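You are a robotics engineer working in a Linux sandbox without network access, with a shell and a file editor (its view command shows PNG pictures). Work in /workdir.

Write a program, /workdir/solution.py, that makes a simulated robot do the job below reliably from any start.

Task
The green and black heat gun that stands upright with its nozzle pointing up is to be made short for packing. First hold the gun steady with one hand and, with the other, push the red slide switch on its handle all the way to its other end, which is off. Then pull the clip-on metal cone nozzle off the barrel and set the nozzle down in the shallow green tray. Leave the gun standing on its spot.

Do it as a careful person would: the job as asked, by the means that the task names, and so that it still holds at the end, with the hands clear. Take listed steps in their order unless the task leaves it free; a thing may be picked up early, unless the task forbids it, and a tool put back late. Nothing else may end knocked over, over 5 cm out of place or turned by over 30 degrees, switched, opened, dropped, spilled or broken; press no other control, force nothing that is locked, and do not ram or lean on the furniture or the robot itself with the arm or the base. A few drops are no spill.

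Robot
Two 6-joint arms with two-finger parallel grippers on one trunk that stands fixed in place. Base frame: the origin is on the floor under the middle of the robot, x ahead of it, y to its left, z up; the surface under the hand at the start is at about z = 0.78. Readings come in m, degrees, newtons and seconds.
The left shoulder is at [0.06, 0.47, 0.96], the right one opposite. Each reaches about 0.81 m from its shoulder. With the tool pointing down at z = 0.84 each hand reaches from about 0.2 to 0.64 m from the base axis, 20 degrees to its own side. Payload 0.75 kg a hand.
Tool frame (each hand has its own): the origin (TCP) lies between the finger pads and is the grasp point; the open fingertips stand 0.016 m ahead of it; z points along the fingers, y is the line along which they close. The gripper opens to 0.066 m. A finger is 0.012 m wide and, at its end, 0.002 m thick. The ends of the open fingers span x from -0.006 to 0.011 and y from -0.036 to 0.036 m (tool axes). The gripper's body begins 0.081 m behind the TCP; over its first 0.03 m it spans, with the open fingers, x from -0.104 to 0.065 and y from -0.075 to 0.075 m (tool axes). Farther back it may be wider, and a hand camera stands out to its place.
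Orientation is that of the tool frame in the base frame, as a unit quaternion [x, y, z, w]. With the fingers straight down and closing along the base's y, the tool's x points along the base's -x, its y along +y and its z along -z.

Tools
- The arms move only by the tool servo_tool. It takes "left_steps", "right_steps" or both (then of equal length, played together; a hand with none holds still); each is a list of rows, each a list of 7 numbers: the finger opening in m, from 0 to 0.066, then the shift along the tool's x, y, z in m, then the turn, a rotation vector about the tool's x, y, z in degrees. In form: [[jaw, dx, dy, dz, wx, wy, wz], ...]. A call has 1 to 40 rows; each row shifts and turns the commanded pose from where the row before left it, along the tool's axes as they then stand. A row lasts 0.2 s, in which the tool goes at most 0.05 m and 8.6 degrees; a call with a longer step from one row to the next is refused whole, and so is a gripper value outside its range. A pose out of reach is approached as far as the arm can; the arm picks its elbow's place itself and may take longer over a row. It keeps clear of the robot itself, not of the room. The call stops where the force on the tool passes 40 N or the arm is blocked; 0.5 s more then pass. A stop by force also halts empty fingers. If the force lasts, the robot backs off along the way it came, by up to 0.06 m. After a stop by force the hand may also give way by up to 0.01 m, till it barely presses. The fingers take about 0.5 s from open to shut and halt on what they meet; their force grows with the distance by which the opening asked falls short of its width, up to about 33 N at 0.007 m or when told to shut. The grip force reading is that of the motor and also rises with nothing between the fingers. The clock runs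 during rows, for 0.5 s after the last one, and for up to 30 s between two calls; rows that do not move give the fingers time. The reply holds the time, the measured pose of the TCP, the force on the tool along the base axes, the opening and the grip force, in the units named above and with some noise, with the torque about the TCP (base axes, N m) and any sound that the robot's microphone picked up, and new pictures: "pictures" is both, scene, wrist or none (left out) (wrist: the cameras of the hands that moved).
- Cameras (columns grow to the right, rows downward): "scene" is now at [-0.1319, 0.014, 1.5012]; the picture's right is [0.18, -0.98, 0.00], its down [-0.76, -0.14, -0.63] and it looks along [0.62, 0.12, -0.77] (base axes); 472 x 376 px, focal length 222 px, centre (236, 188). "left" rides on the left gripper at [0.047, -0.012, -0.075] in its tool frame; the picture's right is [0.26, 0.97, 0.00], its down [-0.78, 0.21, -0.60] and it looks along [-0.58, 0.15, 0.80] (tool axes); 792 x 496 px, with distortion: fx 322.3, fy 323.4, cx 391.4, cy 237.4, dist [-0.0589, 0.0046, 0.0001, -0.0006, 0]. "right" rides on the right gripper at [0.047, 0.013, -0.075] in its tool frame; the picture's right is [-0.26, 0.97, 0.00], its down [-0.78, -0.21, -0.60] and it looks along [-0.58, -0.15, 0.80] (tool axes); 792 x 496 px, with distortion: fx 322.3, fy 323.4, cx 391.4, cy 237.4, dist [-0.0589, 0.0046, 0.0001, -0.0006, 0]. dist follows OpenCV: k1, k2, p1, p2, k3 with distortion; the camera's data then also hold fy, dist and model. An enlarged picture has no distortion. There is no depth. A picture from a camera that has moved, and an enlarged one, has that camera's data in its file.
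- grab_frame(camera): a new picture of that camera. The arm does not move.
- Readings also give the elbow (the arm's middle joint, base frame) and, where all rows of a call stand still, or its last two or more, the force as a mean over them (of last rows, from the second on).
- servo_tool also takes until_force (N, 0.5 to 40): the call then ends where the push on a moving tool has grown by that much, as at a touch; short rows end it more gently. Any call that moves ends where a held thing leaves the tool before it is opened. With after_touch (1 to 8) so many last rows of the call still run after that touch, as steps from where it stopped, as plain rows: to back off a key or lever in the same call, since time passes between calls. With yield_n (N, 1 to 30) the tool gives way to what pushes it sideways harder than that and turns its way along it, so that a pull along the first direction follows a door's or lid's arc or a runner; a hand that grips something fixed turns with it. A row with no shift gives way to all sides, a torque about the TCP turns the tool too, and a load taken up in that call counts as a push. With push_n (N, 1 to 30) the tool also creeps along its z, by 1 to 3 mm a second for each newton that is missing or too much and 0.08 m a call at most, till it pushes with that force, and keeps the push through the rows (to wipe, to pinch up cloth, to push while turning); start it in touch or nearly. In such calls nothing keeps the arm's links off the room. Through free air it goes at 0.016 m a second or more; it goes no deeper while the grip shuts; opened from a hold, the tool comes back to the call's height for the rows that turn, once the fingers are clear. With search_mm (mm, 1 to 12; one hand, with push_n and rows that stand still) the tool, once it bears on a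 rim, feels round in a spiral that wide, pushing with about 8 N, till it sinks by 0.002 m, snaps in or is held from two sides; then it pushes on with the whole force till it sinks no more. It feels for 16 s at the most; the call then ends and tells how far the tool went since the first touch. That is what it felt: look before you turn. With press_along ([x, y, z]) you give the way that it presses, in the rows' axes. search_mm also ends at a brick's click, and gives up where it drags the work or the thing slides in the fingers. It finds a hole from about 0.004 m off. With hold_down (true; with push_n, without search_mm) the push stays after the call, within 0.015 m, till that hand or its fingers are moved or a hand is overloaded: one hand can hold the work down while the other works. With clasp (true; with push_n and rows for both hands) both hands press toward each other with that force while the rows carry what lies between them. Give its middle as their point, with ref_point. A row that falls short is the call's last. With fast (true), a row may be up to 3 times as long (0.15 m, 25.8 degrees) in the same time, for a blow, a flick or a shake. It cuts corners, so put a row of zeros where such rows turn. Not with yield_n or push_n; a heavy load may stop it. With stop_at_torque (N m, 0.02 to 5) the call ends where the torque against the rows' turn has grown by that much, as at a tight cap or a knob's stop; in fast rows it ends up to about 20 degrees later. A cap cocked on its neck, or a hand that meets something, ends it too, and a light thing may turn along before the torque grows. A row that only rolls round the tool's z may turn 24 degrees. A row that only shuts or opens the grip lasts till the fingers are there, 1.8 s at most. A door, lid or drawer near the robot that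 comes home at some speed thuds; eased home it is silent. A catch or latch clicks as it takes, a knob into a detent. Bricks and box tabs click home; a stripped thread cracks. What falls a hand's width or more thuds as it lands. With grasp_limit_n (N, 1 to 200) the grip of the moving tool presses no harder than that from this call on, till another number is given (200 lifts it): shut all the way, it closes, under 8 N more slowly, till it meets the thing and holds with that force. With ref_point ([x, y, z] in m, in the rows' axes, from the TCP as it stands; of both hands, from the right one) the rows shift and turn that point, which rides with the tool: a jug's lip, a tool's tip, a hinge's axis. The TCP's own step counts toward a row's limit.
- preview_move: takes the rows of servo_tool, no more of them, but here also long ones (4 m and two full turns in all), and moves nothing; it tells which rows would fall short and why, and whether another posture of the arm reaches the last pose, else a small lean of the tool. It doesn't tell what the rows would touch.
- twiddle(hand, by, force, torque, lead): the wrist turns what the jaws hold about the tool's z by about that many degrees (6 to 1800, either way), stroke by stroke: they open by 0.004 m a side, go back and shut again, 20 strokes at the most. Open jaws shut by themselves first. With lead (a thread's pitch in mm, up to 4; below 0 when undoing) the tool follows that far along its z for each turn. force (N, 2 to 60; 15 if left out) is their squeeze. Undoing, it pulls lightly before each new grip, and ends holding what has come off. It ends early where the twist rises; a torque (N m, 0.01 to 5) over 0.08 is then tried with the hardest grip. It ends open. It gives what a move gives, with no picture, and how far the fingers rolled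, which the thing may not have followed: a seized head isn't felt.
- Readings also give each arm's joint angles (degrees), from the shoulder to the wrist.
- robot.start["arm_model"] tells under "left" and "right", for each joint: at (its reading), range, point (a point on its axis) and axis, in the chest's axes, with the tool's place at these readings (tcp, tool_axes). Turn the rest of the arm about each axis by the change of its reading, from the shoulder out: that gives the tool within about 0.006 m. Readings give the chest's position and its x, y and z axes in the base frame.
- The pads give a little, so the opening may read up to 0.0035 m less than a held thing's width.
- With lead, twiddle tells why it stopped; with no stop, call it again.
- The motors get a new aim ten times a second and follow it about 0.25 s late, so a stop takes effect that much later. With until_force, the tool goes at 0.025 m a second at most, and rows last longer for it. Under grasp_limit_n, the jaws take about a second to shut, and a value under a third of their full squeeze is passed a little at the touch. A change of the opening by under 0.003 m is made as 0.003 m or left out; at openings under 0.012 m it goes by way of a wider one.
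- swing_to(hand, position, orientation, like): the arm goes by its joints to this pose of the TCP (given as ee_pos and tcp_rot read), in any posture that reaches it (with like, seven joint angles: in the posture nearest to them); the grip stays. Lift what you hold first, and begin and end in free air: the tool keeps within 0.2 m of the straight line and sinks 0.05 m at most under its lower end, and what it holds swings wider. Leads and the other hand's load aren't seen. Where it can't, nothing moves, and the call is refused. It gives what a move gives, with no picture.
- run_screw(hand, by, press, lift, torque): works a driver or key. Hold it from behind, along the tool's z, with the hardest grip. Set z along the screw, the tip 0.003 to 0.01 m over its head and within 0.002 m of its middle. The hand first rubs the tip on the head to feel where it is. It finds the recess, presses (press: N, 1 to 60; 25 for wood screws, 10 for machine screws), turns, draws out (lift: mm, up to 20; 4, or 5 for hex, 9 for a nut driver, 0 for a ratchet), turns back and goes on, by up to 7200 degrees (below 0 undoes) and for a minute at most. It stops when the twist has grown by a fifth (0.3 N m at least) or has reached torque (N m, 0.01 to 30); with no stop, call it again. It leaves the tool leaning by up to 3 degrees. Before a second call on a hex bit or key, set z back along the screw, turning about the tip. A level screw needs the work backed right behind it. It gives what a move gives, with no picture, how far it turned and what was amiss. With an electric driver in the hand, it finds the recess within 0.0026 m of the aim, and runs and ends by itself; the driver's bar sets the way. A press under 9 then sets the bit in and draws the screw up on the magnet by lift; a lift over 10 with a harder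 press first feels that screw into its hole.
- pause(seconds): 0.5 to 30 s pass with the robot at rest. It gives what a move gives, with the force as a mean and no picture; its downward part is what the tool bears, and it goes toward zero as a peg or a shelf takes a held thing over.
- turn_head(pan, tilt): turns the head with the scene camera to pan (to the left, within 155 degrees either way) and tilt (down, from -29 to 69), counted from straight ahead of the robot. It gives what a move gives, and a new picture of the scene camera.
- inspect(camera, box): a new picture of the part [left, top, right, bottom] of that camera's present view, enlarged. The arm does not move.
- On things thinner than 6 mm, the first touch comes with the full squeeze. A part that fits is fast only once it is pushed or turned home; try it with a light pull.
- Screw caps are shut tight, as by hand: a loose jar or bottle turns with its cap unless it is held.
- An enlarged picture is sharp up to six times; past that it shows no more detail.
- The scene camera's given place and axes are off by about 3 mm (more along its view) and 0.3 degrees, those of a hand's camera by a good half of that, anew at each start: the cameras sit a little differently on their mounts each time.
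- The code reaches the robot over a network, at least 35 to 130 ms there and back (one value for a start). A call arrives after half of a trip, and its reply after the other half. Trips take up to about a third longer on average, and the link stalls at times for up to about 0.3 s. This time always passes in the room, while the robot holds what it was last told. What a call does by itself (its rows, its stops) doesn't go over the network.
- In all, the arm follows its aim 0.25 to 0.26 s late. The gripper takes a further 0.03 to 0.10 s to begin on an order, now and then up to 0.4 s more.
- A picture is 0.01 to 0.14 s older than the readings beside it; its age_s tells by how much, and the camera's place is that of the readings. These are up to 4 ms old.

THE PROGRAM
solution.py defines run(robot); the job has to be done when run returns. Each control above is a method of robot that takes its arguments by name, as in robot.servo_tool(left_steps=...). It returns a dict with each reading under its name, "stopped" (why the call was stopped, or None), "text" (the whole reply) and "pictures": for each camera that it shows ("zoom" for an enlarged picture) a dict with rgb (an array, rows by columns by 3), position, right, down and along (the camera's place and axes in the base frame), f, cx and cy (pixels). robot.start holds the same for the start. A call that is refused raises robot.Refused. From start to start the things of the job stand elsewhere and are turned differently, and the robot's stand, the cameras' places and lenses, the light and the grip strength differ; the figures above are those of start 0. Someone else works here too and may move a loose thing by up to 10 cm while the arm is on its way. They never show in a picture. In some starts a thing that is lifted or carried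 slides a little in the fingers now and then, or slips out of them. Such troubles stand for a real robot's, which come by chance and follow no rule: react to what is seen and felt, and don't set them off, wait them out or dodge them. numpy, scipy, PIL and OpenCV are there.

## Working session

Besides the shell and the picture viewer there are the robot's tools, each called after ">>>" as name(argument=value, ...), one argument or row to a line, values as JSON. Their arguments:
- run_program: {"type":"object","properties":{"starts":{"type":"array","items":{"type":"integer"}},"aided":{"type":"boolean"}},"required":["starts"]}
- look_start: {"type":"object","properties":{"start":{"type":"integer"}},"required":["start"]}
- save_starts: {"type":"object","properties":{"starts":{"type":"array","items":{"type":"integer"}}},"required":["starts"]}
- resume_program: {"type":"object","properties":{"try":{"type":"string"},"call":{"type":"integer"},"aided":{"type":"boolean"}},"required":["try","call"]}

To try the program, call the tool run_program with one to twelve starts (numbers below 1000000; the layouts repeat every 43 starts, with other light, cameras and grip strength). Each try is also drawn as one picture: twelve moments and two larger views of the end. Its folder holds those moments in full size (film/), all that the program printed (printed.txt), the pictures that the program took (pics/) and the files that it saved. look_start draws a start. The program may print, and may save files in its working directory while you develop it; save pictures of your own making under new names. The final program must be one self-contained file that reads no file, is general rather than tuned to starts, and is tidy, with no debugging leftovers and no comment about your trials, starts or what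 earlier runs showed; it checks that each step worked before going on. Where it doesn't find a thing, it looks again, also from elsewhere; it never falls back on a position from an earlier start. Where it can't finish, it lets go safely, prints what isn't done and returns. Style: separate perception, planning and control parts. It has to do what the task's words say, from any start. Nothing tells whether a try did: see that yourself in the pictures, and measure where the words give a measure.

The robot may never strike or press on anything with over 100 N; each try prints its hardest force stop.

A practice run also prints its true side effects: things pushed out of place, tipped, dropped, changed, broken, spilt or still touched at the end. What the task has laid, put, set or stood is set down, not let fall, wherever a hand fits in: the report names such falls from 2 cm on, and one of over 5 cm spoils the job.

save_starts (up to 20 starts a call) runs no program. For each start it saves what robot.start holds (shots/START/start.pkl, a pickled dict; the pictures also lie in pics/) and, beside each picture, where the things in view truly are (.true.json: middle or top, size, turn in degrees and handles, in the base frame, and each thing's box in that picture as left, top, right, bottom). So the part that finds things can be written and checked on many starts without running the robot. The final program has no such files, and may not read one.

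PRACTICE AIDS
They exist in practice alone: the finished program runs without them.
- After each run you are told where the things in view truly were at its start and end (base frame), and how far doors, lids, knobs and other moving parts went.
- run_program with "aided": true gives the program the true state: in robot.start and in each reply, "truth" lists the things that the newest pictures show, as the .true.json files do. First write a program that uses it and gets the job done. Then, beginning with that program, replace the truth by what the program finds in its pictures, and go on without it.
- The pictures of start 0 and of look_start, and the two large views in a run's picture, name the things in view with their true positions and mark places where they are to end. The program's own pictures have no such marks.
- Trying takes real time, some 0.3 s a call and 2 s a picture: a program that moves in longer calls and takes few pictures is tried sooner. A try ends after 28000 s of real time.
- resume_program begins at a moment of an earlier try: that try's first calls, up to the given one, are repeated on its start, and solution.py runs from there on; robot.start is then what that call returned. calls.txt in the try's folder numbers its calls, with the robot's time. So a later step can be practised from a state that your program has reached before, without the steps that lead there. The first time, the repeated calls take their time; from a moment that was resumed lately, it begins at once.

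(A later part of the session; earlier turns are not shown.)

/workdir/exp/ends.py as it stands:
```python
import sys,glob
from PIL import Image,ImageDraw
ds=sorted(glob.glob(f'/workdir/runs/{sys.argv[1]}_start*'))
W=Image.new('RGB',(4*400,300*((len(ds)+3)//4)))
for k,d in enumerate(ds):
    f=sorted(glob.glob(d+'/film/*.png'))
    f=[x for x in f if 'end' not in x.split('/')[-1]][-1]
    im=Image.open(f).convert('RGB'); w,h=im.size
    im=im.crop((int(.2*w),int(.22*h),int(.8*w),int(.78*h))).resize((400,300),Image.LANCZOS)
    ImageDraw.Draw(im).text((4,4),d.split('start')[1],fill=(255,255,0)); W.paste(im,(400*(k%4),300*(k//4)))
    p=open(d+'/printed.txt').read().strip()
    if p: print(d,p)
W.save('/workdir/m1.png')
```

View /workdir/m1.png

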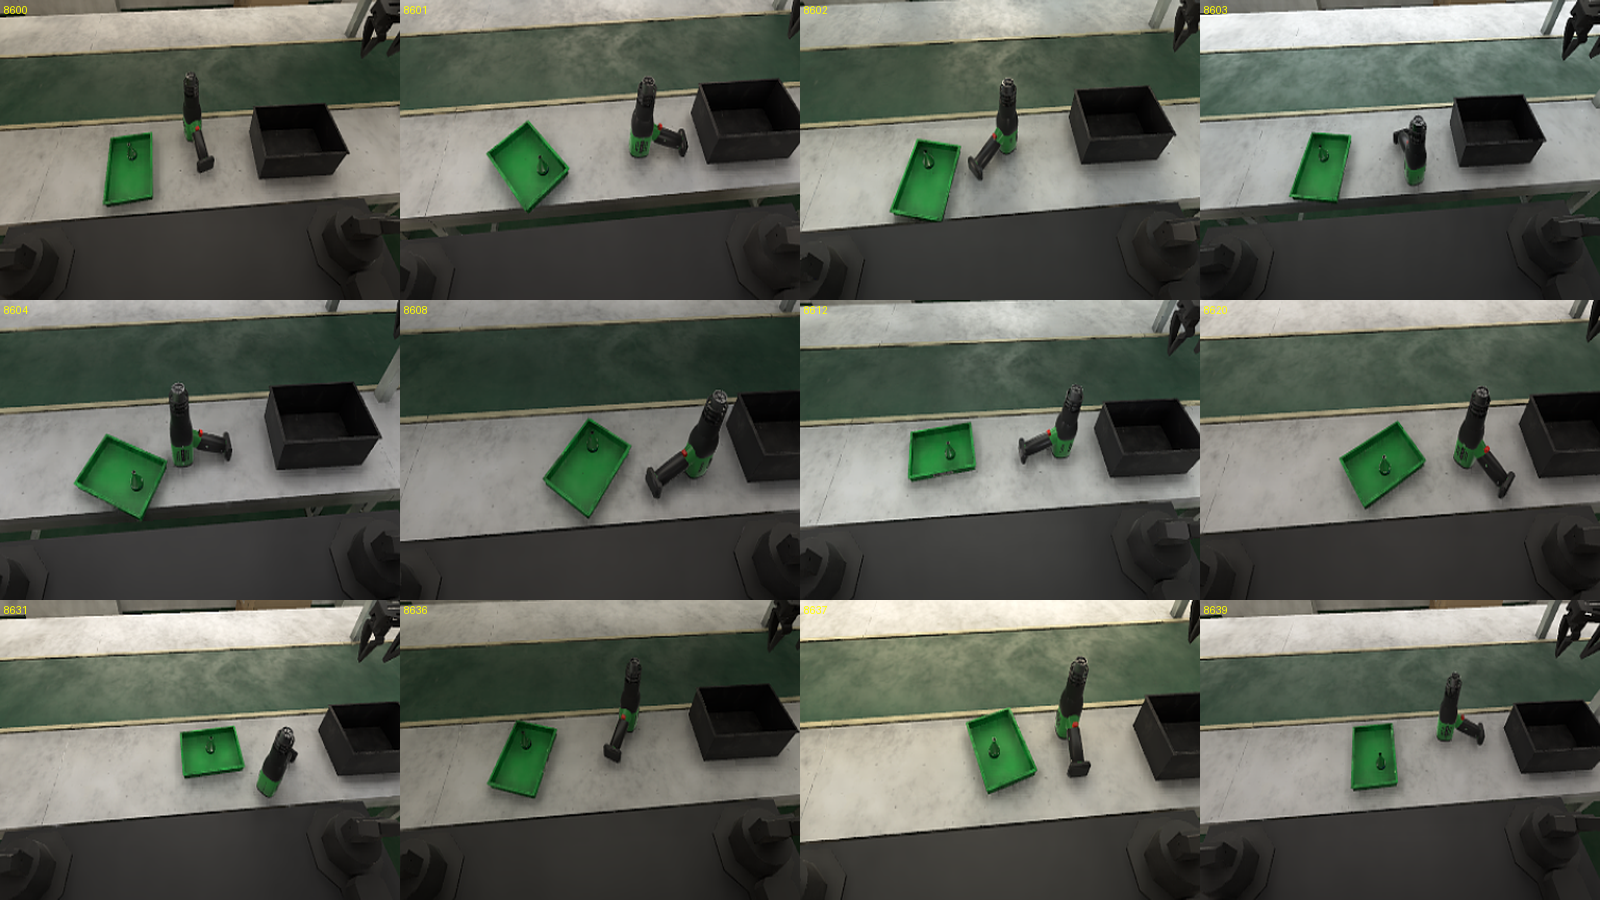

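>>> run_program(
  starts=[8605,8606,8607,8609,8610,8611,8613,8614,8615,8616,8617,8618],
)

```text
start 8605: the program ran to its end; ended at 156 s after 143 calls; force stops 0; side effects: none; picture: runs/066_start8605/film.png
truly, at the start (base frame, m): standing heat gun middle [0.436, -0.087, 0.906], turned -167.0 degrees; standing heat gun switch middle [0.434, -0.076, 0.868], slid to 0.016 (shut 0.0, open 0.016); clip-on cone nozzle middle [0.451, -0.15, 1.046], turned -167.0 degrees; passed tray top [0.437, 0.3, 0.784], turned 6.0 degrees; passed tray middle [0.437, 0.3, 0.795], turned 6.0 degrees
truly, at the end (base frame, m): standing heat gun middle [0.437, -0.087, 0.906], turned -167.0 degrees; standing heat gun switch middle [0.438, -0.091, 0.874], slid to 0.0 (shut 0.0, open 0.016); clip-on cone nozzle middle [0.489, 0.323, 0.814], turned -63.0 degrees; passed tray top [0.437, 0.3, 0.784], turned 6.0 degrees; parts tray middle [0.44, -0.55, 0.84], turned 89.0 degrees
truly, parts that move: standing heat gun switch slides from 0 (shut) to 16 (open) mm: 16 at the start, -0 to 16 on the way, 0 at the end

start 8606: the program ran to its end; ended at 151 s after 151 calls; force stops 0; side effects: none; picture: runs/066_start8606/film.png
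truly, at the start (base frame, m): standing heat gun middle [0.324, -0.109, 0.906], turned -110.0 degrees; standing heat gun switch middle [0.314, -0.105, 0.868], slid to 0.016 (shut 0.0, open 0.016); clip-on cone nozzle middle [0.385, -0.131, 1.046], turned -110.0 degrees; passed tray top [0.386, 0.171, 0.784], turned 177.0 degrees; parts tray middle [0.39, -0.441, 0.84], turned 89.0 degrees
truly, at the end (base frame, m): standing heat gun middle [0.324, -0.113, 0.906], turned -109.0 degrees; standing heat gun switch middle [0.328, -0.114, 0.874], slid to 0.0 (shut 0.0, open 0.016); clip-on cone nozzle middle [0.428, 0.19, 0.814], turned -8.0 degrees; passed tray top [0.385, 0.17, 0.784], turned 177.0 degrees; parts tray middle [0.39, -0.441, 0.84], turned 89.0 degrees
truly, parts that move: standing heat gun switch slides from 0 (shut) to 16 (open) mm: 16 at the start, -0 to 16 on the way, 0 at the end

start 8607: the program ran to its end; ended at 153 s after 152 calls; force stops 0; side effects: none; picture: runs/066_start8607/film.png
truly, at the start (base frame, m): standing heat gun middle [0.397, -0.114, 0.906], turned 109.0 degrees; clip-on cone nozzle middle [0.336, -0.135, 1.046], turned 109.0 degrees; passed tray top [0.387, 0.164, 0.784], turned -177.0 degrees
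truly, at the end (base frame, m): standing heat gun middle [0.398, -0.115, 0.906], turned 109.0 degrees; standing heat gun switch middle [0.394, -0.117, 0.874], slid to 0.0 (shut 0.0, open 0.016); clip-on cone nozzle middle [0.429, 0.177, 0.814], turned -132.0 degrees; passed tray top [0.388, 0.164, 0.784], turned -177.0 degrees; parts tray middle [0.44, -0.516, 0.84], turned 89.0 degrees
truly, parts that move: standing heat gun switch slides from 0 (shut) to 16 (open) mm: 16 at the start, -0 to 16 on the way, 0 at the end

start 8609: the program ran to its end; ended at 163 s after 168 calls; force stops 0; side effects: none; picture: runs/066_start8609/film.png
truly, at the start (base frame, m): standing heat gun middle [0.344, -0.003, 0.906], turned -5.0 degrees; standing heat gun switch middle [0.343, -0.013, 0.868], slid to 0.016 (shut 0.0, open 0.016); clip-on cone nozzle middle [0.349, 0.062, 1.046], turned -5.0 degrees; passed tray top [0.447, 0.29, 0.784], turned 115.0 degrees; parts tray middle [0.44, -0.483, 0.84], turned 89.0 degrees; passed tray middle [0.447, 0.29, 0.795], turned 115.0 degrees
truly, at the end (base frame, m): standing heat gun middle [0.353, -0.002, 0.906], turned -4.0 degrees; standing heat gun switch middle [0.353, 0.002, 0.874], slid to 0.0 (shut 0.0, open 0.016); clip-on cone nozzle middle [0.421, 0.275, 0.814], turned 10.0 degrees; passed tray top [0.44, 0.289, 0.784], turned 115.0 degrees; parts tray middle [0.44, -0.483, 0.84], turned 89.0 degrees
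truly, parts that move: standing heat gun switch slides from 0 (shut) to 16 (open) mm: 16 at the start, -0 to 16 on the way, 0 at the end

start 8610: the program ran to its end; ended at 170 s after 163 calls; force stops 0; side effects: none; picture: runs/066_start8610/film.png
truly, at the start (base frame, m): standing heat gun middle [0.389, -0.134, 0.906], turned -112.0 degrees; standing heat gun switch middle [0.379, -0.13, 0.868], slid to 0.016 (shut 0.0, open 0.016); clip-on cone nozzle middle [0.449, -0.159, 1.046], turned -112.0 degrees; passed tray top [0.524, 0.144, 0.784], turned -100.0 degrees
truly, at the end (base frame, m): standing heat gun middle [0.392, -0.139, 0.906], turned -112.0 degrees; standing heat gun switch middle [0.395, -0.141, 0.874], slid to 0.0 (shut 0.0, open 0.016); clip-on cone nozzle middle [0.561, 0.102, 0.814], turned -112.0 degrees; passed tray top [0.527, 0.144, 0.784], turned -99.0 degrees
truly, parts that move: standing heat gun switch slides from 0 (shut) to 16 (open) mm: 16 at the start, -0 to 16 on the way, 0 at the end

start 8611: the program ran to its end; ended at 158 s after 158 calls; force stops 0; side effects: none; picture: runs/066_start8611/film.png
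truly, at the start (base frame, m): standing heat gun middle [0.417, -0.046, 0.906], turned -49.0 degrees; standing heat gun switch middle [0.409, -0.053, 0.868], slid to 0.016 (shut 0.0, open 0.016); clip-on cone nozzle middle [0.466, -0.004, 1.046], turned -49.0 degrees; passed tray top [0.334, 0.227, 0.784], turned 13.0 degrees; passed tray middle [0.334, 0.227, 0.795], turned 13.0 degrees
truly, at the end (base frame, m): standing heat gun middle [0.416, -0.051, 0.906], turned -50.0 degrees; standing heat gun switch middle [0.419, -0.049, 0.874], slid to 0.0 (shut 0.0, open 0.016); clip-on cone nozzle middle [0.39, 0.216, 0.814], turned 27.0 degrees; passed tray top [0.335, 0.227, 0.784], turned 13.0 degrees; parts tray middle [0.39, -0.516, 0.84], turned 89.0 degrees
truly, parts that move: standing heat gun switch slides from 0 (shut) to 16 (open) mm: 16 at the start, -0 to 16 on the way, 0 at the end

start 8613: the program ran to its end; ended at 157 s after 164 calls; force stops 0; side effects: none; picture: runs/066_start8613/film.png
truly, at the start (base frame, m): standing heat gun middle [0.346, -0.108, 0.906], turned 92.0 degrees; standing heat gun switch middle [0.357, -0.107, 0.868], slid to 0.016 (shut 0.0, open 0.016); clip-on cone nozzle middle [0.281, -0.11, 1.046], turned 92.0 degrees; passed tray top [0.37, 0.303, 0.784], turned 114.0 degrees; passed tray middle [0.37, 0.303, 0.795], turned 114.0 degrees
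truly, at the end (base frame, m): standing heat gun middle [0.342, -0.107, 0.906], turned 93.0 degrees; clip-on cone nozzle middle [0.382, 0.255, 0.814], turned 127.0 degrees; passed tray top [0.371, 0.301, 0.784], turned 114.0 degrees; parts tray middle [0.39, -0.527, 0.84], turned 89.0 degrees
truly, parts that move: standing heat gun switch slides from 0 (shut) to 16 (open) mm: 16 at the start, -0 to 16 on the way, 0 at the end

start 8614: the program ran to its end; ended at 202 s after 199 calls; force stops 0; side effects: none; picture: runs/066_start8614/film.png
truly, at the start (base frame, m): standing heat gun middle [0.308, -0.183, 0.906], turned 43.0 degrees; standing heat gun switch middle [0.315, -0.191, 0.868], slid to 0.016 (shut 0.0, open 0.016); clip-on cone nozzle middle [0.264, -0.135, 1.046], turned 43.0 degrees; passed tray top [0.361, 0.173, 0.784], turned -168.0 degrees
truly, at the end (base frame, m): standing heat gun middle [0.31, -0.187, 0.906], turned 42.0 degrees; standing heat gun switch middle [0.308, -0.184, 0.874], slid to 0.0 (shut 0.0, open 0.016); clip-on cone nozzle middle [0.414, 0.151, 0.814], turned 136.0 degrees; passed tray top [0.362, 0.173, 0.784], turned -169.0 degrees
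truly, parts that move: standing heat gun switch slides from 0 (shut) to 16 (open) mm: 16 at the start, -0 to 16 on the way, 0 at the end

start 8615: the program ran to its end; ended at 196 s after 185 calls; force stops 0; side effects: none; picture: runs/066_start8615/film.png
truly, at the start (base frame, m): standing heat gun middle [0.458, -0.056, 0.906], turned 17.0 degrees; standing heat gun switch middle [0.461, -0.067, 0.868], slid to 0.016 (shut 0.0, open 0.016); clip-on cone nozzle middle [0.439, 0.006, 1.046], turned 17.0 degrees; passed tray top [0.491, 0.229, 0.784], turned -151.0 degrees; passed tray middle [0.491, 0.229, 0.795], turned -151.0 degrees
truly, at the end (base frame, m): standing heat gun middle [0.461, -0.057, 0.906], turned 17.0 degrees; standing heat gun switch middle [0.46, -0.053, 0.874], slid to 0.0 (shut 0.0, open 0.016); clip-on cone nozzle middle [0.53, 0.254, 0.814], turned 126.0 degrees; passed tray top [0.491, 0.233, 0.784], turned -150.0 degrees
truly, parts that move: standing heat gun switch slides from 0 (shut) to 16 (open) mm: 16 at the start, -0 to 16 on the way, 0 at the end

start 8616: the program ran to its end; ended at 157 s after 147 calls; force stops 0; side effects: none; picture: runs/066_start8616/film.png
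truly, at the start (base frame, m): standing heat gun middle [0.36, -0.044, 0.906], turned 104.0 degrees; standing heat gun switch middle [0.371, -0.041, 0.868], slid to 0.016 (shut 0.0, open 0.016); clip-on cone nozzle middle [0.297, -0.059, 1.046], turned 104.0 degrees; passed tray top [0.424, 0.309, 0.784], turned -42.0 degrees; passed tray middle [0.424, 0.309, 0.795], turned -42.0 degrees
truly, at the end (base frame, m): standing heat gun middle [0.356, -0.041, 0.906], turned 104.0 degrees; standing heat gun switch middle [0.352, -0.042, 0.874], slid to 0.0 (shut 0.0, open 0.016); clip-on cone nozzle middle [0.452, 0.248, 0.814], turned 128.0 degrees; passed tray top [0.423, 0.307, 0.784], turned -43.0 degrees; parts tray middle [0.39, -0.549, 0.84], turned 89.0 degrees
truly, parts that move: standing heat gun switch slides from 0 (shut) to 16 (open) mm: 16 at the start, -0 to 16 on the way, 0 at the end

start 8617: the program ran to its end; ended at 191 s after 182 calls; force stops 0; side effects: none; picture: runs/066_start8617/film.png
truly, at the start (base frame, m): standing heat gun middle [0.428, 0.019, 0.906], turned 24.0 degrees; standing heat gun switch middle [0.432, 0.009, 0.868], slid to 0.016 (shut 0.0, open 0.016); clip-on cone nozzle middle [0.401, 0.078, 1.046], turned 24.0 degrees; passed tray top [0.414, 0.385, 0.784], turned 24.0 degrees; passed tray middle [0.414, 0.385, 0.795], turned 24.0 degrees
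truly, at the end (base frame, m): standing heat gun middle [0.436, 0.019, 0.906], turned 25.0 degrees; standing heat gun switch middle [0.434, 0.023, 0.874], slid to 0.0 (shut 0.0, open 0.016); clip-on cone nozzle middle [0.463, 0.43, 0.814], turned -169.0 degrees; passed tray top [0.423, 0.382, 0.784], turned 23.0 degrees; parts tray middle [0.39, -0.393, 0.84], turned 89.0 degrees
truly, parts that move: standing heat gun switch slides from 0 (shut) to 16 (open) mm: 16 at the start, -0 to 16 on the way, 0 at the end

start 8618: the program ran to its end; ended at 172 s after 163 calls; force stops 0; side effects: none; picture: runs/066_start8618/film.png
truly, at the start (base frame, m): standing heat gun middle [0.481, -0.096, 0.906], turned -46.0 degrees; standing heat gun switch middle [0.473, -0.104, 0.868], slid to 0.016 (shut 0.0, open 0.016); clip-on cone nozzle middle [0.527, -0.051, 1.046], turned -46.0 degrees; passed tray top [0.438, 0.298, 0.784], turned 97.0 degrees
truly, at the end (base frame, m): standing heat gun middle [0.479, -0.101, 0.906], turned -45.0 degrees; standing heat gun switch middle [0.482, -0.098, 0.874], slid to 0.0 (shut 0.0, open 0.016); clip-on cone nozzle middle [0.443, 0.262, 0.814], turned -70.0 degrees; passed tray top [0.44, 0.298, 0.784], turned 98.0 degrees; parts tray middle [0.49, -0.391, 0.84], turned 89.0 degrees
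truly, parts that move: standing heat gun switch slides from 0 (shut) to 16 (open) mm: 16 at the start, -0 to 16 on the way, 0 at the end
```

```bash
cd /workdir && python3 exp/ends.py 066
```

```text
(no output)
```

View /workdir/m1.png

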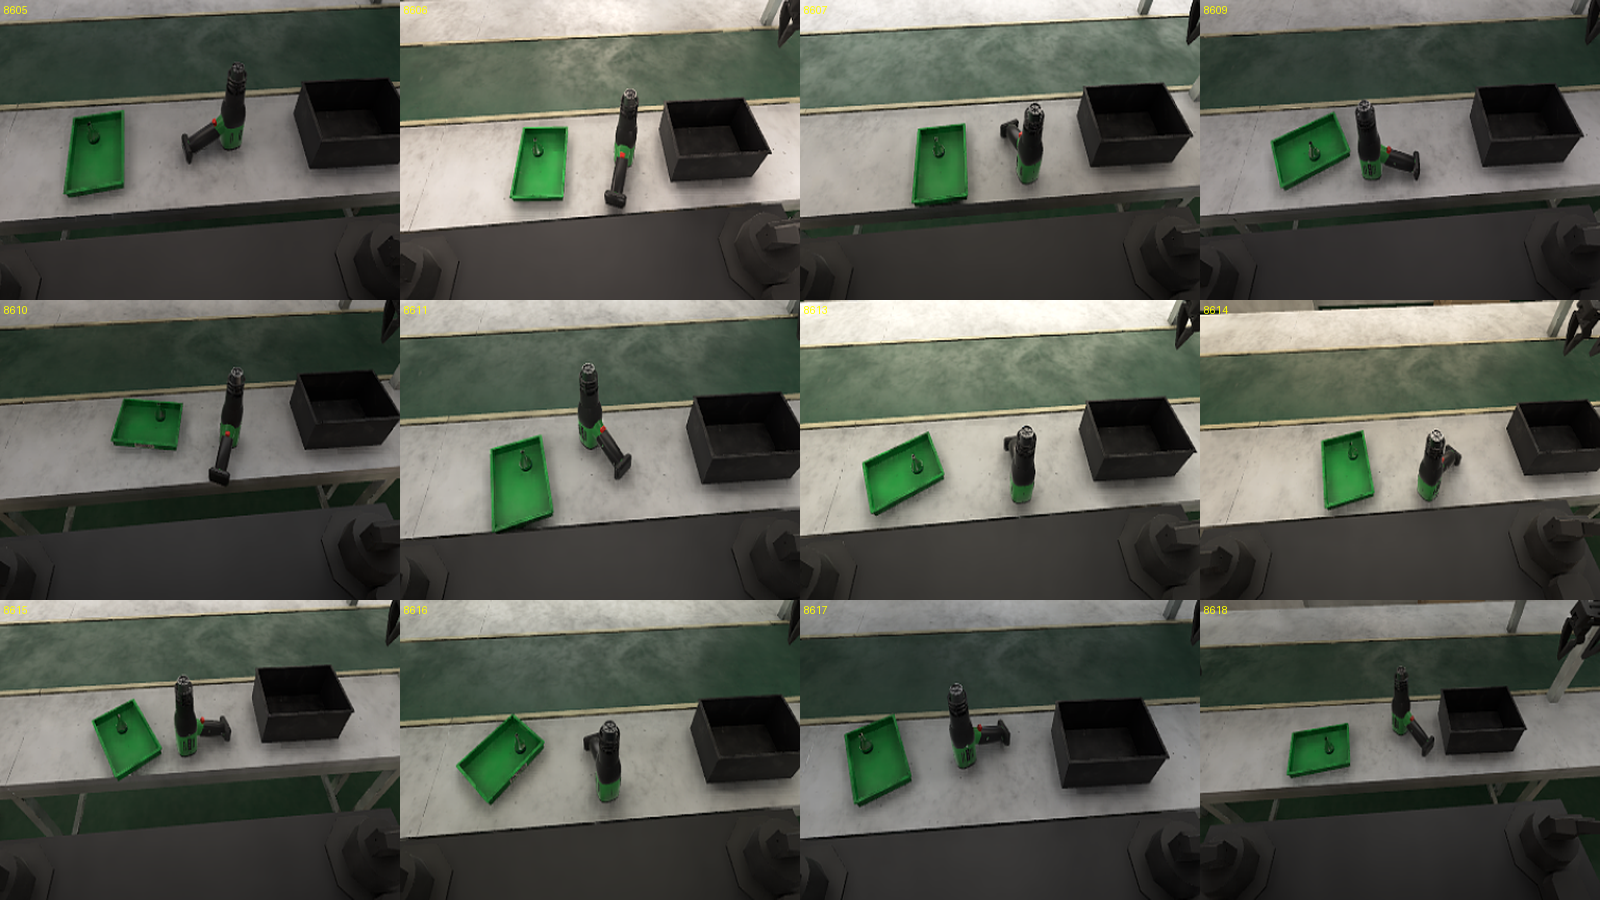

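>>> run_program(
  starts=[8619,8621,8622,8623,8624,8625,8626,8627,8628],
)

```text
start 8619: the program ran to its end; ended at 139 s after 138 calls; force stops 0; side effects: none; picture: runs/067_start8619/film.png
truly, at the start (base frame, m): standing heat gun middle [0.475, -0.026, 0.906], turned -81.0 degrees; standing heat gun switch middle [0.464, -0.028, 0.868], slid to 0.016 (shut 0.0, open 0.016); clip-on cone nozzle middle [0.539, -0.016, 1.046], turned -81.0 degrees; passed tray top [0.376, 0.227, 0.784], turned 73.0 degrees; passed tray middle [0.376, 0.227, 0.795], turned 73.0 degrees
truly, at the end (base frame, m): standing heat gun middle [0.475, -0.029, 0.906], turned -80.0 degrees; standing heat gun switch middle [0.479, -0.028, 0.874], slid to 0.0 (shut 0.0, open 0.016); clip-on cone nozzle middle [0.373, 0.175, 0.814], turned -88.0 degrees; passed tray top [0.376, 0.227, 0.784], turned 73.0 degrees; parts tray middle [0.44, -0.505, 0.84], turned 89.0 degrees
truly, parts that move: standing heat gun switch slides from 0 (shut) to 16 (open) mm: 16 at the start, -0 to 16 on the way, 0 at the end

start 8621: the program ran to its end; ended at 149 s after 146 calls; force stops 0; side effects: none; picture: runs/067_start8621/film.png
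truly, at the start (base frame, m): standing heat gun middle [0.402, -0.23, 0.906], turned 57.0 degrees; standing heat gun switch middle [0.411, -0.236, 0.868], slid to 0.016 (shut 0.0, open 0.016); clip-on cone nozzle middle [0.347, -0.195, 1.046], turned 57.0 degrees; passed tray top [0.395, 0.121, 0.784], turned 164.0 degrees; parts tray middle [0.429, -0.55, 0.84], turned 89.0 degrees
truly, at the end (base frame, m): standing heat gun middle [0.402, -0.232, 0.906], turned 57.0 degrees; standing heat gun switch middle [0.399, -0.23, 0.874], slid to 0.0 (shut 0.0, open 0.016); clip-on cone nozzle middle [0.342, 0.113, 0.814], turned 31.0 degrees; passed tray top [0.394, 0.122, 0.784], turned 163.0 degrees; parts tray middle [0.429, -0.55, 0.84], turned 89.0 degrees
truly, parts that move: standing heat gun switch slides from 0 (shut) to 16 (open) mm: 16 at the start, -0 to 16 on the way, 0 at the end

start 8622: the program ran to its end; ended at 148 s after 143 calls; force stops 0; side effects: none; picture: runs/067_start8622/film.png
truly, at the start (base frame, m): standing heat gun middle [0.343, -0.182, 0.906], turned -81.0 degrees; standing heat gun switch middle [0.332, -0.183, 0.868], slid to 0.016 (shut 0.0, open 0.016); clip-on cone nozzle middle [0.407, -0.172, 1.046], turned -81.0 degrees; passed tray top [0.445, 0.141, 0.784], turned -68.0 degrees; parts tray middle [0.39, -0.528, 0.84], turned 89.0 degrees
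truly, at the end (base frame, m): standing heat gun middle [0.344, -0.183, 0.906], turned -81.0 degrees; standing heat gun switch middle [0.348, -0.183, 0.874], slid to 0.0 (shut 0.0, open 0.016); clip-on cone nozzle middle [0.446, 0.101, 0.814], turned -90.0 degrees; passed tray top [0.445, 0.143, 0.784], turned -68.0 degrees; parts tray middle [0.39, -0.528, 0.84], turned 89.0 degrees
truly, parts that move: standing heat gun switch slides from 0 (shut) to 16 (open) mm: 16 at the start, -0 to 16 on the way, 0 at the end

start 8623: the program ran to its end; ended at 196 s after 199 calls; force stops 0; side effects: none; picture: runs/067_start8623/film.png
truly, at the start (base frame, m): standing heat gun middle [0.365, 0.039, 0.906], turned -39.0 degrees; standing heat gun switch middle [0.358, 0.031, 0.868], slid to 0.016 (shut 0.0, open 0.016); clip-on cone nozzle middle [0.406, 0.09, 1.046], turned -39.0 degrees; passed tray top [0.354, 0.302, 0.784], turned -11.0 degrees; parts tray middle [0.44, -0.449, 0.84], turned 89.0 degrees; passed tray middle [0.354, 0.302, 0.795], turned -11.0 degrees
truly, at the end (base frame, m): standing heat gun middle [0.37, 0.041, 0.906], turned -39.0 degrees; standing heat gun switch middle [0.372, 0.044, 0.874], slid to 0.0 (shut 0.0, open 0.016); clip-on cone nozzle middle [0.417, 0.287, 0.814], turned 72.0 degrees; passed tray top [0.355, 0.303, 0.784], turned -11.0 degrees; parts tray middle [0.44, -0.449, 0.84], turned 89.0 degrees
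truly, parts that move: standing heat gun switch slides from 0 (shut) to 16 (open) mm: 16 at the start, -0 to 16 on the way, 0 at the end

start 8624: the program ran to its end; ended at 195 s after 177 calls; force stops 0; side effects: none; picture: runs/067_start8624/film.png
truly, at the start (base frame, m): standing heat gun middle [0.428, -0.108, 0.906], turned -2.0 degrees; standing heat gun switch middle [0.427, -0.119, 0.868], slid to 0.016 (shut 0.0, open 0.016); clip-on cone nozzle middle [0.43, -0.043, 1.046], turned -2.0 degrees; passed tray top [0.422, 0.212, 0.784], turned -160.0 degrees; passed tray middle [0.422, 0.212, 0.795], turned -160.0 degrees; parts tray middle [0.44, -0.42, 0.84], turned 89.0 degrees
truly, at the end (base frame, m): standing heat gun middle [0.434, -0.106, 0.906], turned -2.0 degrees; standing heat gun switch middle [0.434, -0.102, 0.874], slid to 0.0 (shut 0.0, open 0.016); clip-on cone nozzle middle [0.453, 0.249, 0.814], turned 131.0 degrees; passed tray top [0.418, 0.223, 0.784], turned -158.0 degrees; parts tray middle [0.44, -0.42, 0.84], turned 89.0 degrees
truly, parts that move: standing heat gun switch slides from 0 (shut) to 16 (open) mm: 16 at the start, -0 to 16 on the way, 0 at the end

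start 8625: the program ran to its end; ended at 137 s after 133 calls; force stops 0; side effects: none; picture: runs/067_start8625/film.png
truly, at the start (base frame, m): standing heat gun middle [0.42, -0.162, 0.906], turned -26.0 degrees; standing heat gun switch middle [0.416, -0.172, 0.868], slid to 0.016 (shut 0.0, open 0.016); clip-on cone nozzle middle [0.449, -0.104, 1.046], turned -26.0 degrees; passed tray top [0.397, 0.126, 0.784], turned -7.0 degrees
truly, at the end (base frame, m): standing heat gun middle [0.427, -0.159, 0.906], turned -26.0 degrees; standing heat gun switch middle [0.428, -0.155, 0.874], slid to 0.0 (shut 0.0, open 0.016); clip-on cone nozzle middle [0.339, 0.104, 0.814], turned -16.0 degrees; passed tray top [0.398, 0.127, 0.784], turned -7.0 degrees; parts tray middle [0.39, -0.497, 0.84], turned 89.0 degrees
truly, parts that move: standing heat gun switch slides from 0 (shut) to 16 (open) mm: 16 at the start, -0 to 16 on the way, 0 at the end

start 8626: the program ran to its end; ended at 188 s after 199 calls; force stops 0; side effects: none; picture: runs/067_start8626/film.png
truly, at the start (base frame, m): standing heat gun middle [0.446, -0.088, 0.906], turned -38.0 degrees; standing heat gun switch middle [0.439, -0.096, 0.868], slid to 0.016 (shut 0.0, open 0.016); clip-on cone nozzle middle [0.486, -0.037, 1.046], turned -38.0 degrees; passed tray top [0.406, 0.224, 0.784], turned 82.0 degrees; passed tray middle [0.406, 0.224, 0.795], turned 82.0 degrees
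truly, at the end (base frame, m): standing heat gun middle [0.448, -0.097, 0.906], turned -35.0 degrees; standing heat gun switch middle [0.45, -0.094, 0.874], slid to 0.0 (shut 0.0, open 0.016); clip-on cone nozzle middle [0.394, 0.177, 0.814], turned -64.0 degrees; passed tray top [0.406, 0.22, 0.784], turned 82.0 degrees; parts tray middle [0.39, -0.418, 0.84], turned 89.0 degrees
truly, parts that move: standing heat gun switch slides from 0 (shut) to 16 (open) mm: 16 at the start, -0 to 16 on the way, 0 at the end

start 8627: the program ran to its end; ended at 174 s after 169 calls; force stops 0; side effects: none; picture: runs/067_start8627/film.png
truly, at the start (base frame, m): standing heat gun middle [0.327, -0.195, 0.906], turned -33.0 degrees; standing heat gun switch middle [0.321, -0.204, 0.868], slid to 0.016 (shut 0.0, open 0.016); clip-on cone nozzle middle [0.363, -0.141, 1.046], turned -33.0 degrees; passed tray top [0.379, 0.297, 0.784], turned 28.0 degrees; passed tray middle [0.379, 0.297, 0.795], turned 28.0 degrees
truly, at the end (base frame, m): standing heat gun middle [0.331, -0.194, 0.906], turned -33.0 degrees; standing heat gun switch middle [0.333, -0.191, 0.874], slid to 0.0 (shut 0.0, open 0.016); clip-on cone nozzle middle [0.439, 0.314, 0.814], turned 75.0 degrees; passed tray top [0.385, 0.298, 0.784], turned 28.0 degrees; parts tray middle [0.44, -0.47, 0.84], turned 89.0 degrees
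truly, parts that move: standing heat gun switch slides from 0 (shut) to 16 (open) mm: 16 at the start, -0 to 16 on the way, 0 at the end

start 8628: the program ran to its end; ended at 166 s after 159 calls; force stops 0; side effects: none; picture: runs/067_start8628/film.png
truly, at the start (base frame, m): standing heat gun middle [0.335, -0.041, 0.906], turned -41.0 degrees; standing heat gun switch middle [0.328, -0.049, 0.868], slid to 0.016 (shut 0.0, open 0.016); clip-on cone nozzle middle [0.378, 0.008, 1.046], turned -41.0 degrees; passed tray top [0.383, 0.286, 0.784], turned -26.0 degrees; passed tray middle [0.383, 0.286, 0.795], turned -26.0 degrees
truly, at the end (base frame, m): standing heat gun middle [0.333, -0.045, 0.906], turned -42.0 degrees; standing heat gun switch middle [0.336, -0.042, 0.874], slid to 0.0 (shut 0.0, open 0.016); clip-on cone nozzle middle [0.451, 0.307, 0.814], turned 48.0 degrees; passed tray top [0.385, 0.295, 0.784], turned -25.0 degrees; parts tray middle [0.39, -0.569, 0.84], turned 89.0 degrees
truly, parts that move: standing heat gun switch slides from 0 (shut) to 16 (open) mm: 16 at the start, -0 to 16 on the way, 0 at the end
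```

>>> run_program(
  starts=[8629,8630,8632,8633,8634,8635,8638,8640,8641,8642],
)

```text
start 8629: the program ran to its end; ended at 190 s after 177 calls; force stops 0; side effects: none; picture: runs/068_start8629/film.png
truly, at the start (base frame, m): standing heat gun middle [0.572, 0.027, 0.906], turned 32.0 degrees; clip-on cone nozzle middle [0.537, 0.082, 1.046], turned 32.0 degrees; passed tray top [0.433, 0.343, 0.784], turned -144.0 degrees; parts tray middle [0.49, -0.485, 0.84], turned 89.0 degrees; passed tray middle [0.433, 0.343, 0.795], turned -144.0 degrees
truly, at the end (base frame, m): standing heat gun middle [0.576, 0.025, 0.906], turned 32.0 degrees; standing heat gun switch middle [0.574, 0.028, 0.874], slid to 0.0 (shut 0.0, open 0.016); clip-on cone nozzle middle [0.464, 0.401, 0.814], turned 176.0 degrees; passed tray top [0.446, 0.34, 0.784], turned -145.0 degrees; parts tray middle [0.49, -0.485, 0.84], turned 89.0 degrees
truly, parts that move: standing heat gun switch slides from 0 (shut) to 16 (open) mm: 16 at the start, -0 to 16 on the way, 0 at the end

start 8630: the program ran to its end; ended at 151 s after 141 calls; force stops 0; side effects: none; picture: runs/068_start8630/film.png
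truly, at the start (base frame, m): standing heat gun middle [0.334, -0.148, 0.906], turned 105.0 degrees; standing heat gun switch middle [0.344, -0.146, 0.868], slid to 0.016 (shut 0.0, open 0.016); clip-on cone nozzle middle [0.271, -0.165, 1.046], turned 105.0 degrees; passed tray top [0.358, 0.071, 0.784], turned 37.0 degrees
truly, at the end (base frame, m): standing heat gun middle [0.329, -0.157, 0.906], turned 104.0 degrees; standing heat gun switch middle [0.325, -0.158, 0.874], slid to 0.0 (shut 0.0, open 0.016); clip-on cone nozzle middle [0.289, 0.062, 0.814], turned 26.0 degrees; passed tray top [0.361, 0.071, 0.784], turned 37.0 degrees; parts tray middle [0.39, -0.595, 0.84], turned 89.0 degrees
truly, parts that move: standing heat gun switch slides from 0 (shut) to 16 (open) mm: 16 at the start, -0 to 16 on the way, 0 at the end

start 8632: the program ran to its end; ended at 129 s after 131 calls; force stops 0; side effects: none; picture: runs/068_start8632/film.png
truly, at the start (base frame, m): standing heat gun middle [0.327, -0.236, 0.906], turned 2.0 degrees; standing heat gun switch middle [0.327, -0.247, 0.868], slid to 0.016 (shut 0.0, open 0.016); clip-on cone nozzle middle [0.324, -0.171, 1.046], turned 2.0 degrees; passed tray top [0.492, -0.027, 0.784], turned -99.0 degrees
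truly, at the end (base frame, m): standing heat gun middle [0.329, -0.236, 0.906], turned 2.0 degrees; standing heat gun switch middle [0.328, -0.232, 0.874], slid to 0.0 (shut 0.0, open 0.016); clip-on cone nozzle middle [0.515, -0.087, 0.814], turned -39.0 degrees; passed tray top [0.493, -0.026, 0.784], turned -99.0 degrees
truly, parts that move: standing heat gun switch slides from 0 (shut) to 16 (open) mm: 16 at the start, 0 to 16 on the way, 0 at the end

start 8633: the program ran to its end; ended at 154 s after 158 calls; force stops 0; side effects: none; picture: runs/068_start8633/film.png
truly, at the start (base frame, m): standing heat gun middle [0.375, -0.105, 0.906], turned 113.0 degrees; clip-on cone nozzle middle [0.315, -0.13, 1.046], turned 113.0 degrees; passed tray top [0.387, 0.168, 0.784], turned -66.0 degrees
truly, at the end (base frame, m): standing heat gun middle [0.371, -0.103, 0.906], turned 114.0 degrees; standing heat gun switch middle [0.368, -0.104, 0.874], slid to 0.0 (shut 0.0, open 0.016); clip-on cone nozzle middle [0.364, 0.108, 0.814], turned 129.0 degrees; passed tray top [0.384, 0.166, 0.784], turned -66.0 degrees; parts tray middle [0.39, -0.634, 0.84], turned 89.0 degrees
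truly, parts that move: standing heat gun switch slides from 0 (shut) to 16 (open) mm: 16 at the start, -0 to 16 on the way, 0 at the end

start 8634: the program ran to its end; ended at 187 s after 176 calls; force stops 0; side effects: none; picture: runs/068_start8634/film.png
truly, at the start (base frame, m): standing heat gun middle [0.482, -0.124, 0.906], turned -28.0 degrees; standing heat gun switch middle [0.477, -0.133, 0.868], slid to 0.016 (shut 0.0, open 0.016); clip-on cone nozzle middle [0.512, -0.066, 1.046], turned -28.0 degrees; passed tray top [0.344, 0.165, 0.784], turned -26.0 degrees; passed tray middle [0.344, 0.165, 0.795], turned -26.0 degrees
truly, at the end (base frame, m): standing heat gun middle [0.486, -0.121, 0.906], turned -27.0 degrees; standing heat gun switch middle [0.488, -0.118, 0.874], slid to 0.0 (shut 0.0, open 0.016); clip-on cone nozzle middle [0.342, 0.139, 0.814], turned -46.0 degrees; passed tray top [0.344, 0.165, 0.784], turned -26.0 degrees; parts tray middle [0.39, -0.501, 0.84], turned 89.0 degrees
truly, parts that move: standing heat gun switch slides from 0 (shut) to 16 (open) mm: 16 at the start, -0 to 16 on the way, 0 at the end

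start 8635: the program ran to its end; ended at 184 s after 183 calls; force stops 0; side effects: none; picture: runs/068_start8635/film.png
truly, at the start (base frame, m): standing heat gun middle [0.409, -0.182, 0.906], turned 33.0 degrees; standing heat gun switch middle [0.415, -0.191, 0.868], slid to 0.016 (shut 0.0, open 0.016); clip-on cone nozzle middle [0.374, -0.127, 1.046], turned 33.0 degrees; passed tray top [0.45, 0.2, 0.784], turned 42.0 degrees
truly, at the end (base frame, m): standing heat gun middle [0.408, -0.187, 0.906], turned 33.0 degrees; standing heat gun switch middle [0.406, -0.183, 0.874], slid to 0.0 (shut 0.0, open 0.016); clip-on cone nozzle middle [0.446, 0.156, 0.814], turned 5.0 degrees; passed tray top [0.451, 0.201, 0.784], turned 42.0 degrees; parts tray middle [0.44, -0.592, 0.84], turned 89.0 degrees
truly, parts that move: standing heat gun switch slides from 0 (shut) to 16 (open) mm: 16 at the start, -0 to 16 on the way, 0 at the end

start 8638: the program ran to its end; ended at 171 s after 167 calls; force stops 0; side effects: none; picture: runs/068_start8638/film.png
truly, at the start (base frame, m): standing heat gun middle [0.445, -0.168, 0.906], turned 33.0 degrees; standing heat gun switch middle [0.451, -0.177, 0.868], slid to 0.016 (shut 0.0, open 0.016); clip-on cone nozzle middle [0.41, -0.114, 1.046], turned 33.0 degrees; passed tray top [0.484, 0.09, 0.784], turned 172.0 degrees
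truly, at the end (base frame, m): standing heat gun middle [0.447, -0.17, 0.906], turned 33.0 degrees; standing heat gun switch middle [0.445, -0.167, 0.874], slid to 0.0 (shut 0.0, open 0.016); clip-on cone nozzle middle [0.532, 0.113, 0.814], turned 129.0 degrees; passed tray top [0.481, 0.09, 0.784], turned 172.0 degrees
truly, parts that move: standing heat gun switch slides from 0 (shut) to 16 (open) mm: 16 at the start, -0 to 16 on the way, 0 at the end

start 8640: the program ran to its end; ended at 233 s after 222 calls; force stops 0; side effects: none; picture: runs/068_start8640/film.png
truly, at the start (base frame, m): standing heat gun middle [0.4, -0.009, 0.906], turned -168.0 degrees; clip-on cone nozzle middle [0.413, -0.073, 1.046], turned -168.0 degrees; passed tray top [0.382, 0.261, 0.784], turned 63.0 degrees; passed tray middle [0.382, 0.261, 0.795], turned 63.0 degrees
truly, at the end (base frame, m): standing heat gun middle [0.403, -0.012, 0.906], turned -170.0 degrees; standing heat gun switch middle [0.403, -0.016, 0.874], slid to 0.0 (shut 0.0, open 0.016); clip-on cone nozzle middle [0.366, 0.208, 0.814], turned 153.0 degrees; passed tray top [0.379, 0.258, 0.784], turned 63.0 degrees; parts tray middle [0.39, -0.435, 0.84], turned 89.0 degrees
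truly, parts that move: standing heat gun switch slides from 0 (shut) to 16 (open) mm: 16 at the start, -0 to 16 on the way, 0 at the end

start 8641: the program ran to its end; ended at 188 s after 177 calls; force stops 0; side effects: none; picture: runs/068_start8641/film.png
truly, at the start (base frame, m): standing heat gun middle [0.323, -0.148, 0.906], turned 2.0 degrees; standing heat gun switch middle [0.323, -0.159, 0.868], slid to 0.016 (shut 0.0, open 0.016); clip-on cone nozzle middle [0.32, -0.083, 1.046], turned 2.0 degrees; passed tray top [0.473, 0.228, 0.784], turned 163.0 degrees
truly, at the end (base frame, m): standing heat gun middle [0.326, -0.147, 0.906], turned 3.0 degrees; standing heat gun switch middle [0.326, -0.143, 0.874], slid to 0.0 (shut 0.0, open 0.016); clip-on cone nozzle middle [0.528, 0.251, 0.814], turned 97.0 degrees; passed tray top [0.474, 0.228, 0.784], turned 163.0 degrees; parts tray middle [0.44, -0.579, 0.84], turned 89.0 degrees
truly, parts that move: standing heat gun switch slides from 0 (shut) to 16 (open) mm: 16 at the start, -0 to 16 on the way, 0 at the end

start 8642: the program ran to its end; ended at 199 s after 193 calls; force stops 0; side effects: none; picture: runs/068_start8642/film.png
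truly, at the start (base frame, m): standing heat gun middle [0.505, -0.14, 0.906], turned -32.0 degrees; standing heat gun switch middle [0.499, -0.149, 0.868], slid to 0.016 (shut 0.0, open 0.016); clip-on cone nozzle middle [0.539, -0.085, 1.046], turned -32.0 degrees; passed tray top [0.443, 0.247, 0.784], turned 86.0 degrees
truly, at the end (base frame, m): standing heat gun middle [0.52, -0.133, 0.906], turned -30.0 degrees; standing heat gun switch middle [0.522, -0.13, 0.874], slid to 0.0 (shut 0.0, open 0.016); clip-on cone nozzle middle [0.449, 0.207, 0.814], turned -68.0 degrees; passed tray top [0.443, 0.245, 0.784], turned 86.0 degrees; parts tray middle [0.49, -0.468, 0.84], turned 89.0 degrees
truly, parts that move: standing heat gun switch slides from 0 (shut) to 16 (open) mm: 16 at the start, -0 to 16 on the way, 0 at the end
```

```bash
cd /workdir; python3 exp/ends.py '06[78]'; for d in runs/06[5-8]_start*; do echo -n "${d##*start}:$(grep -c turn_head $d/calls.txt) "; done; echo; cmp solution.py solution_065.py && echo same
```

```text
8600:3 8601:3 8602:3 8603:7 8604:4 8608:7 8612:5 8620:5 8631:5 8636:5 8637:5 8639:5 8605:3 8606:3 8607:3 8609:3 8610:3 8611:3 8613:3 8614:3 8615:3 8616:3 8617:3 8618:3 8619:3 8621:3 8622:3 8623:3 8624:3 8625:3 8626:3 8627:3 8628:3 8629:3 8630:3 8632:3 8633:3 8634:3 8635:3 8638:3 8640:4 8641:3 8642:3 
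same
```

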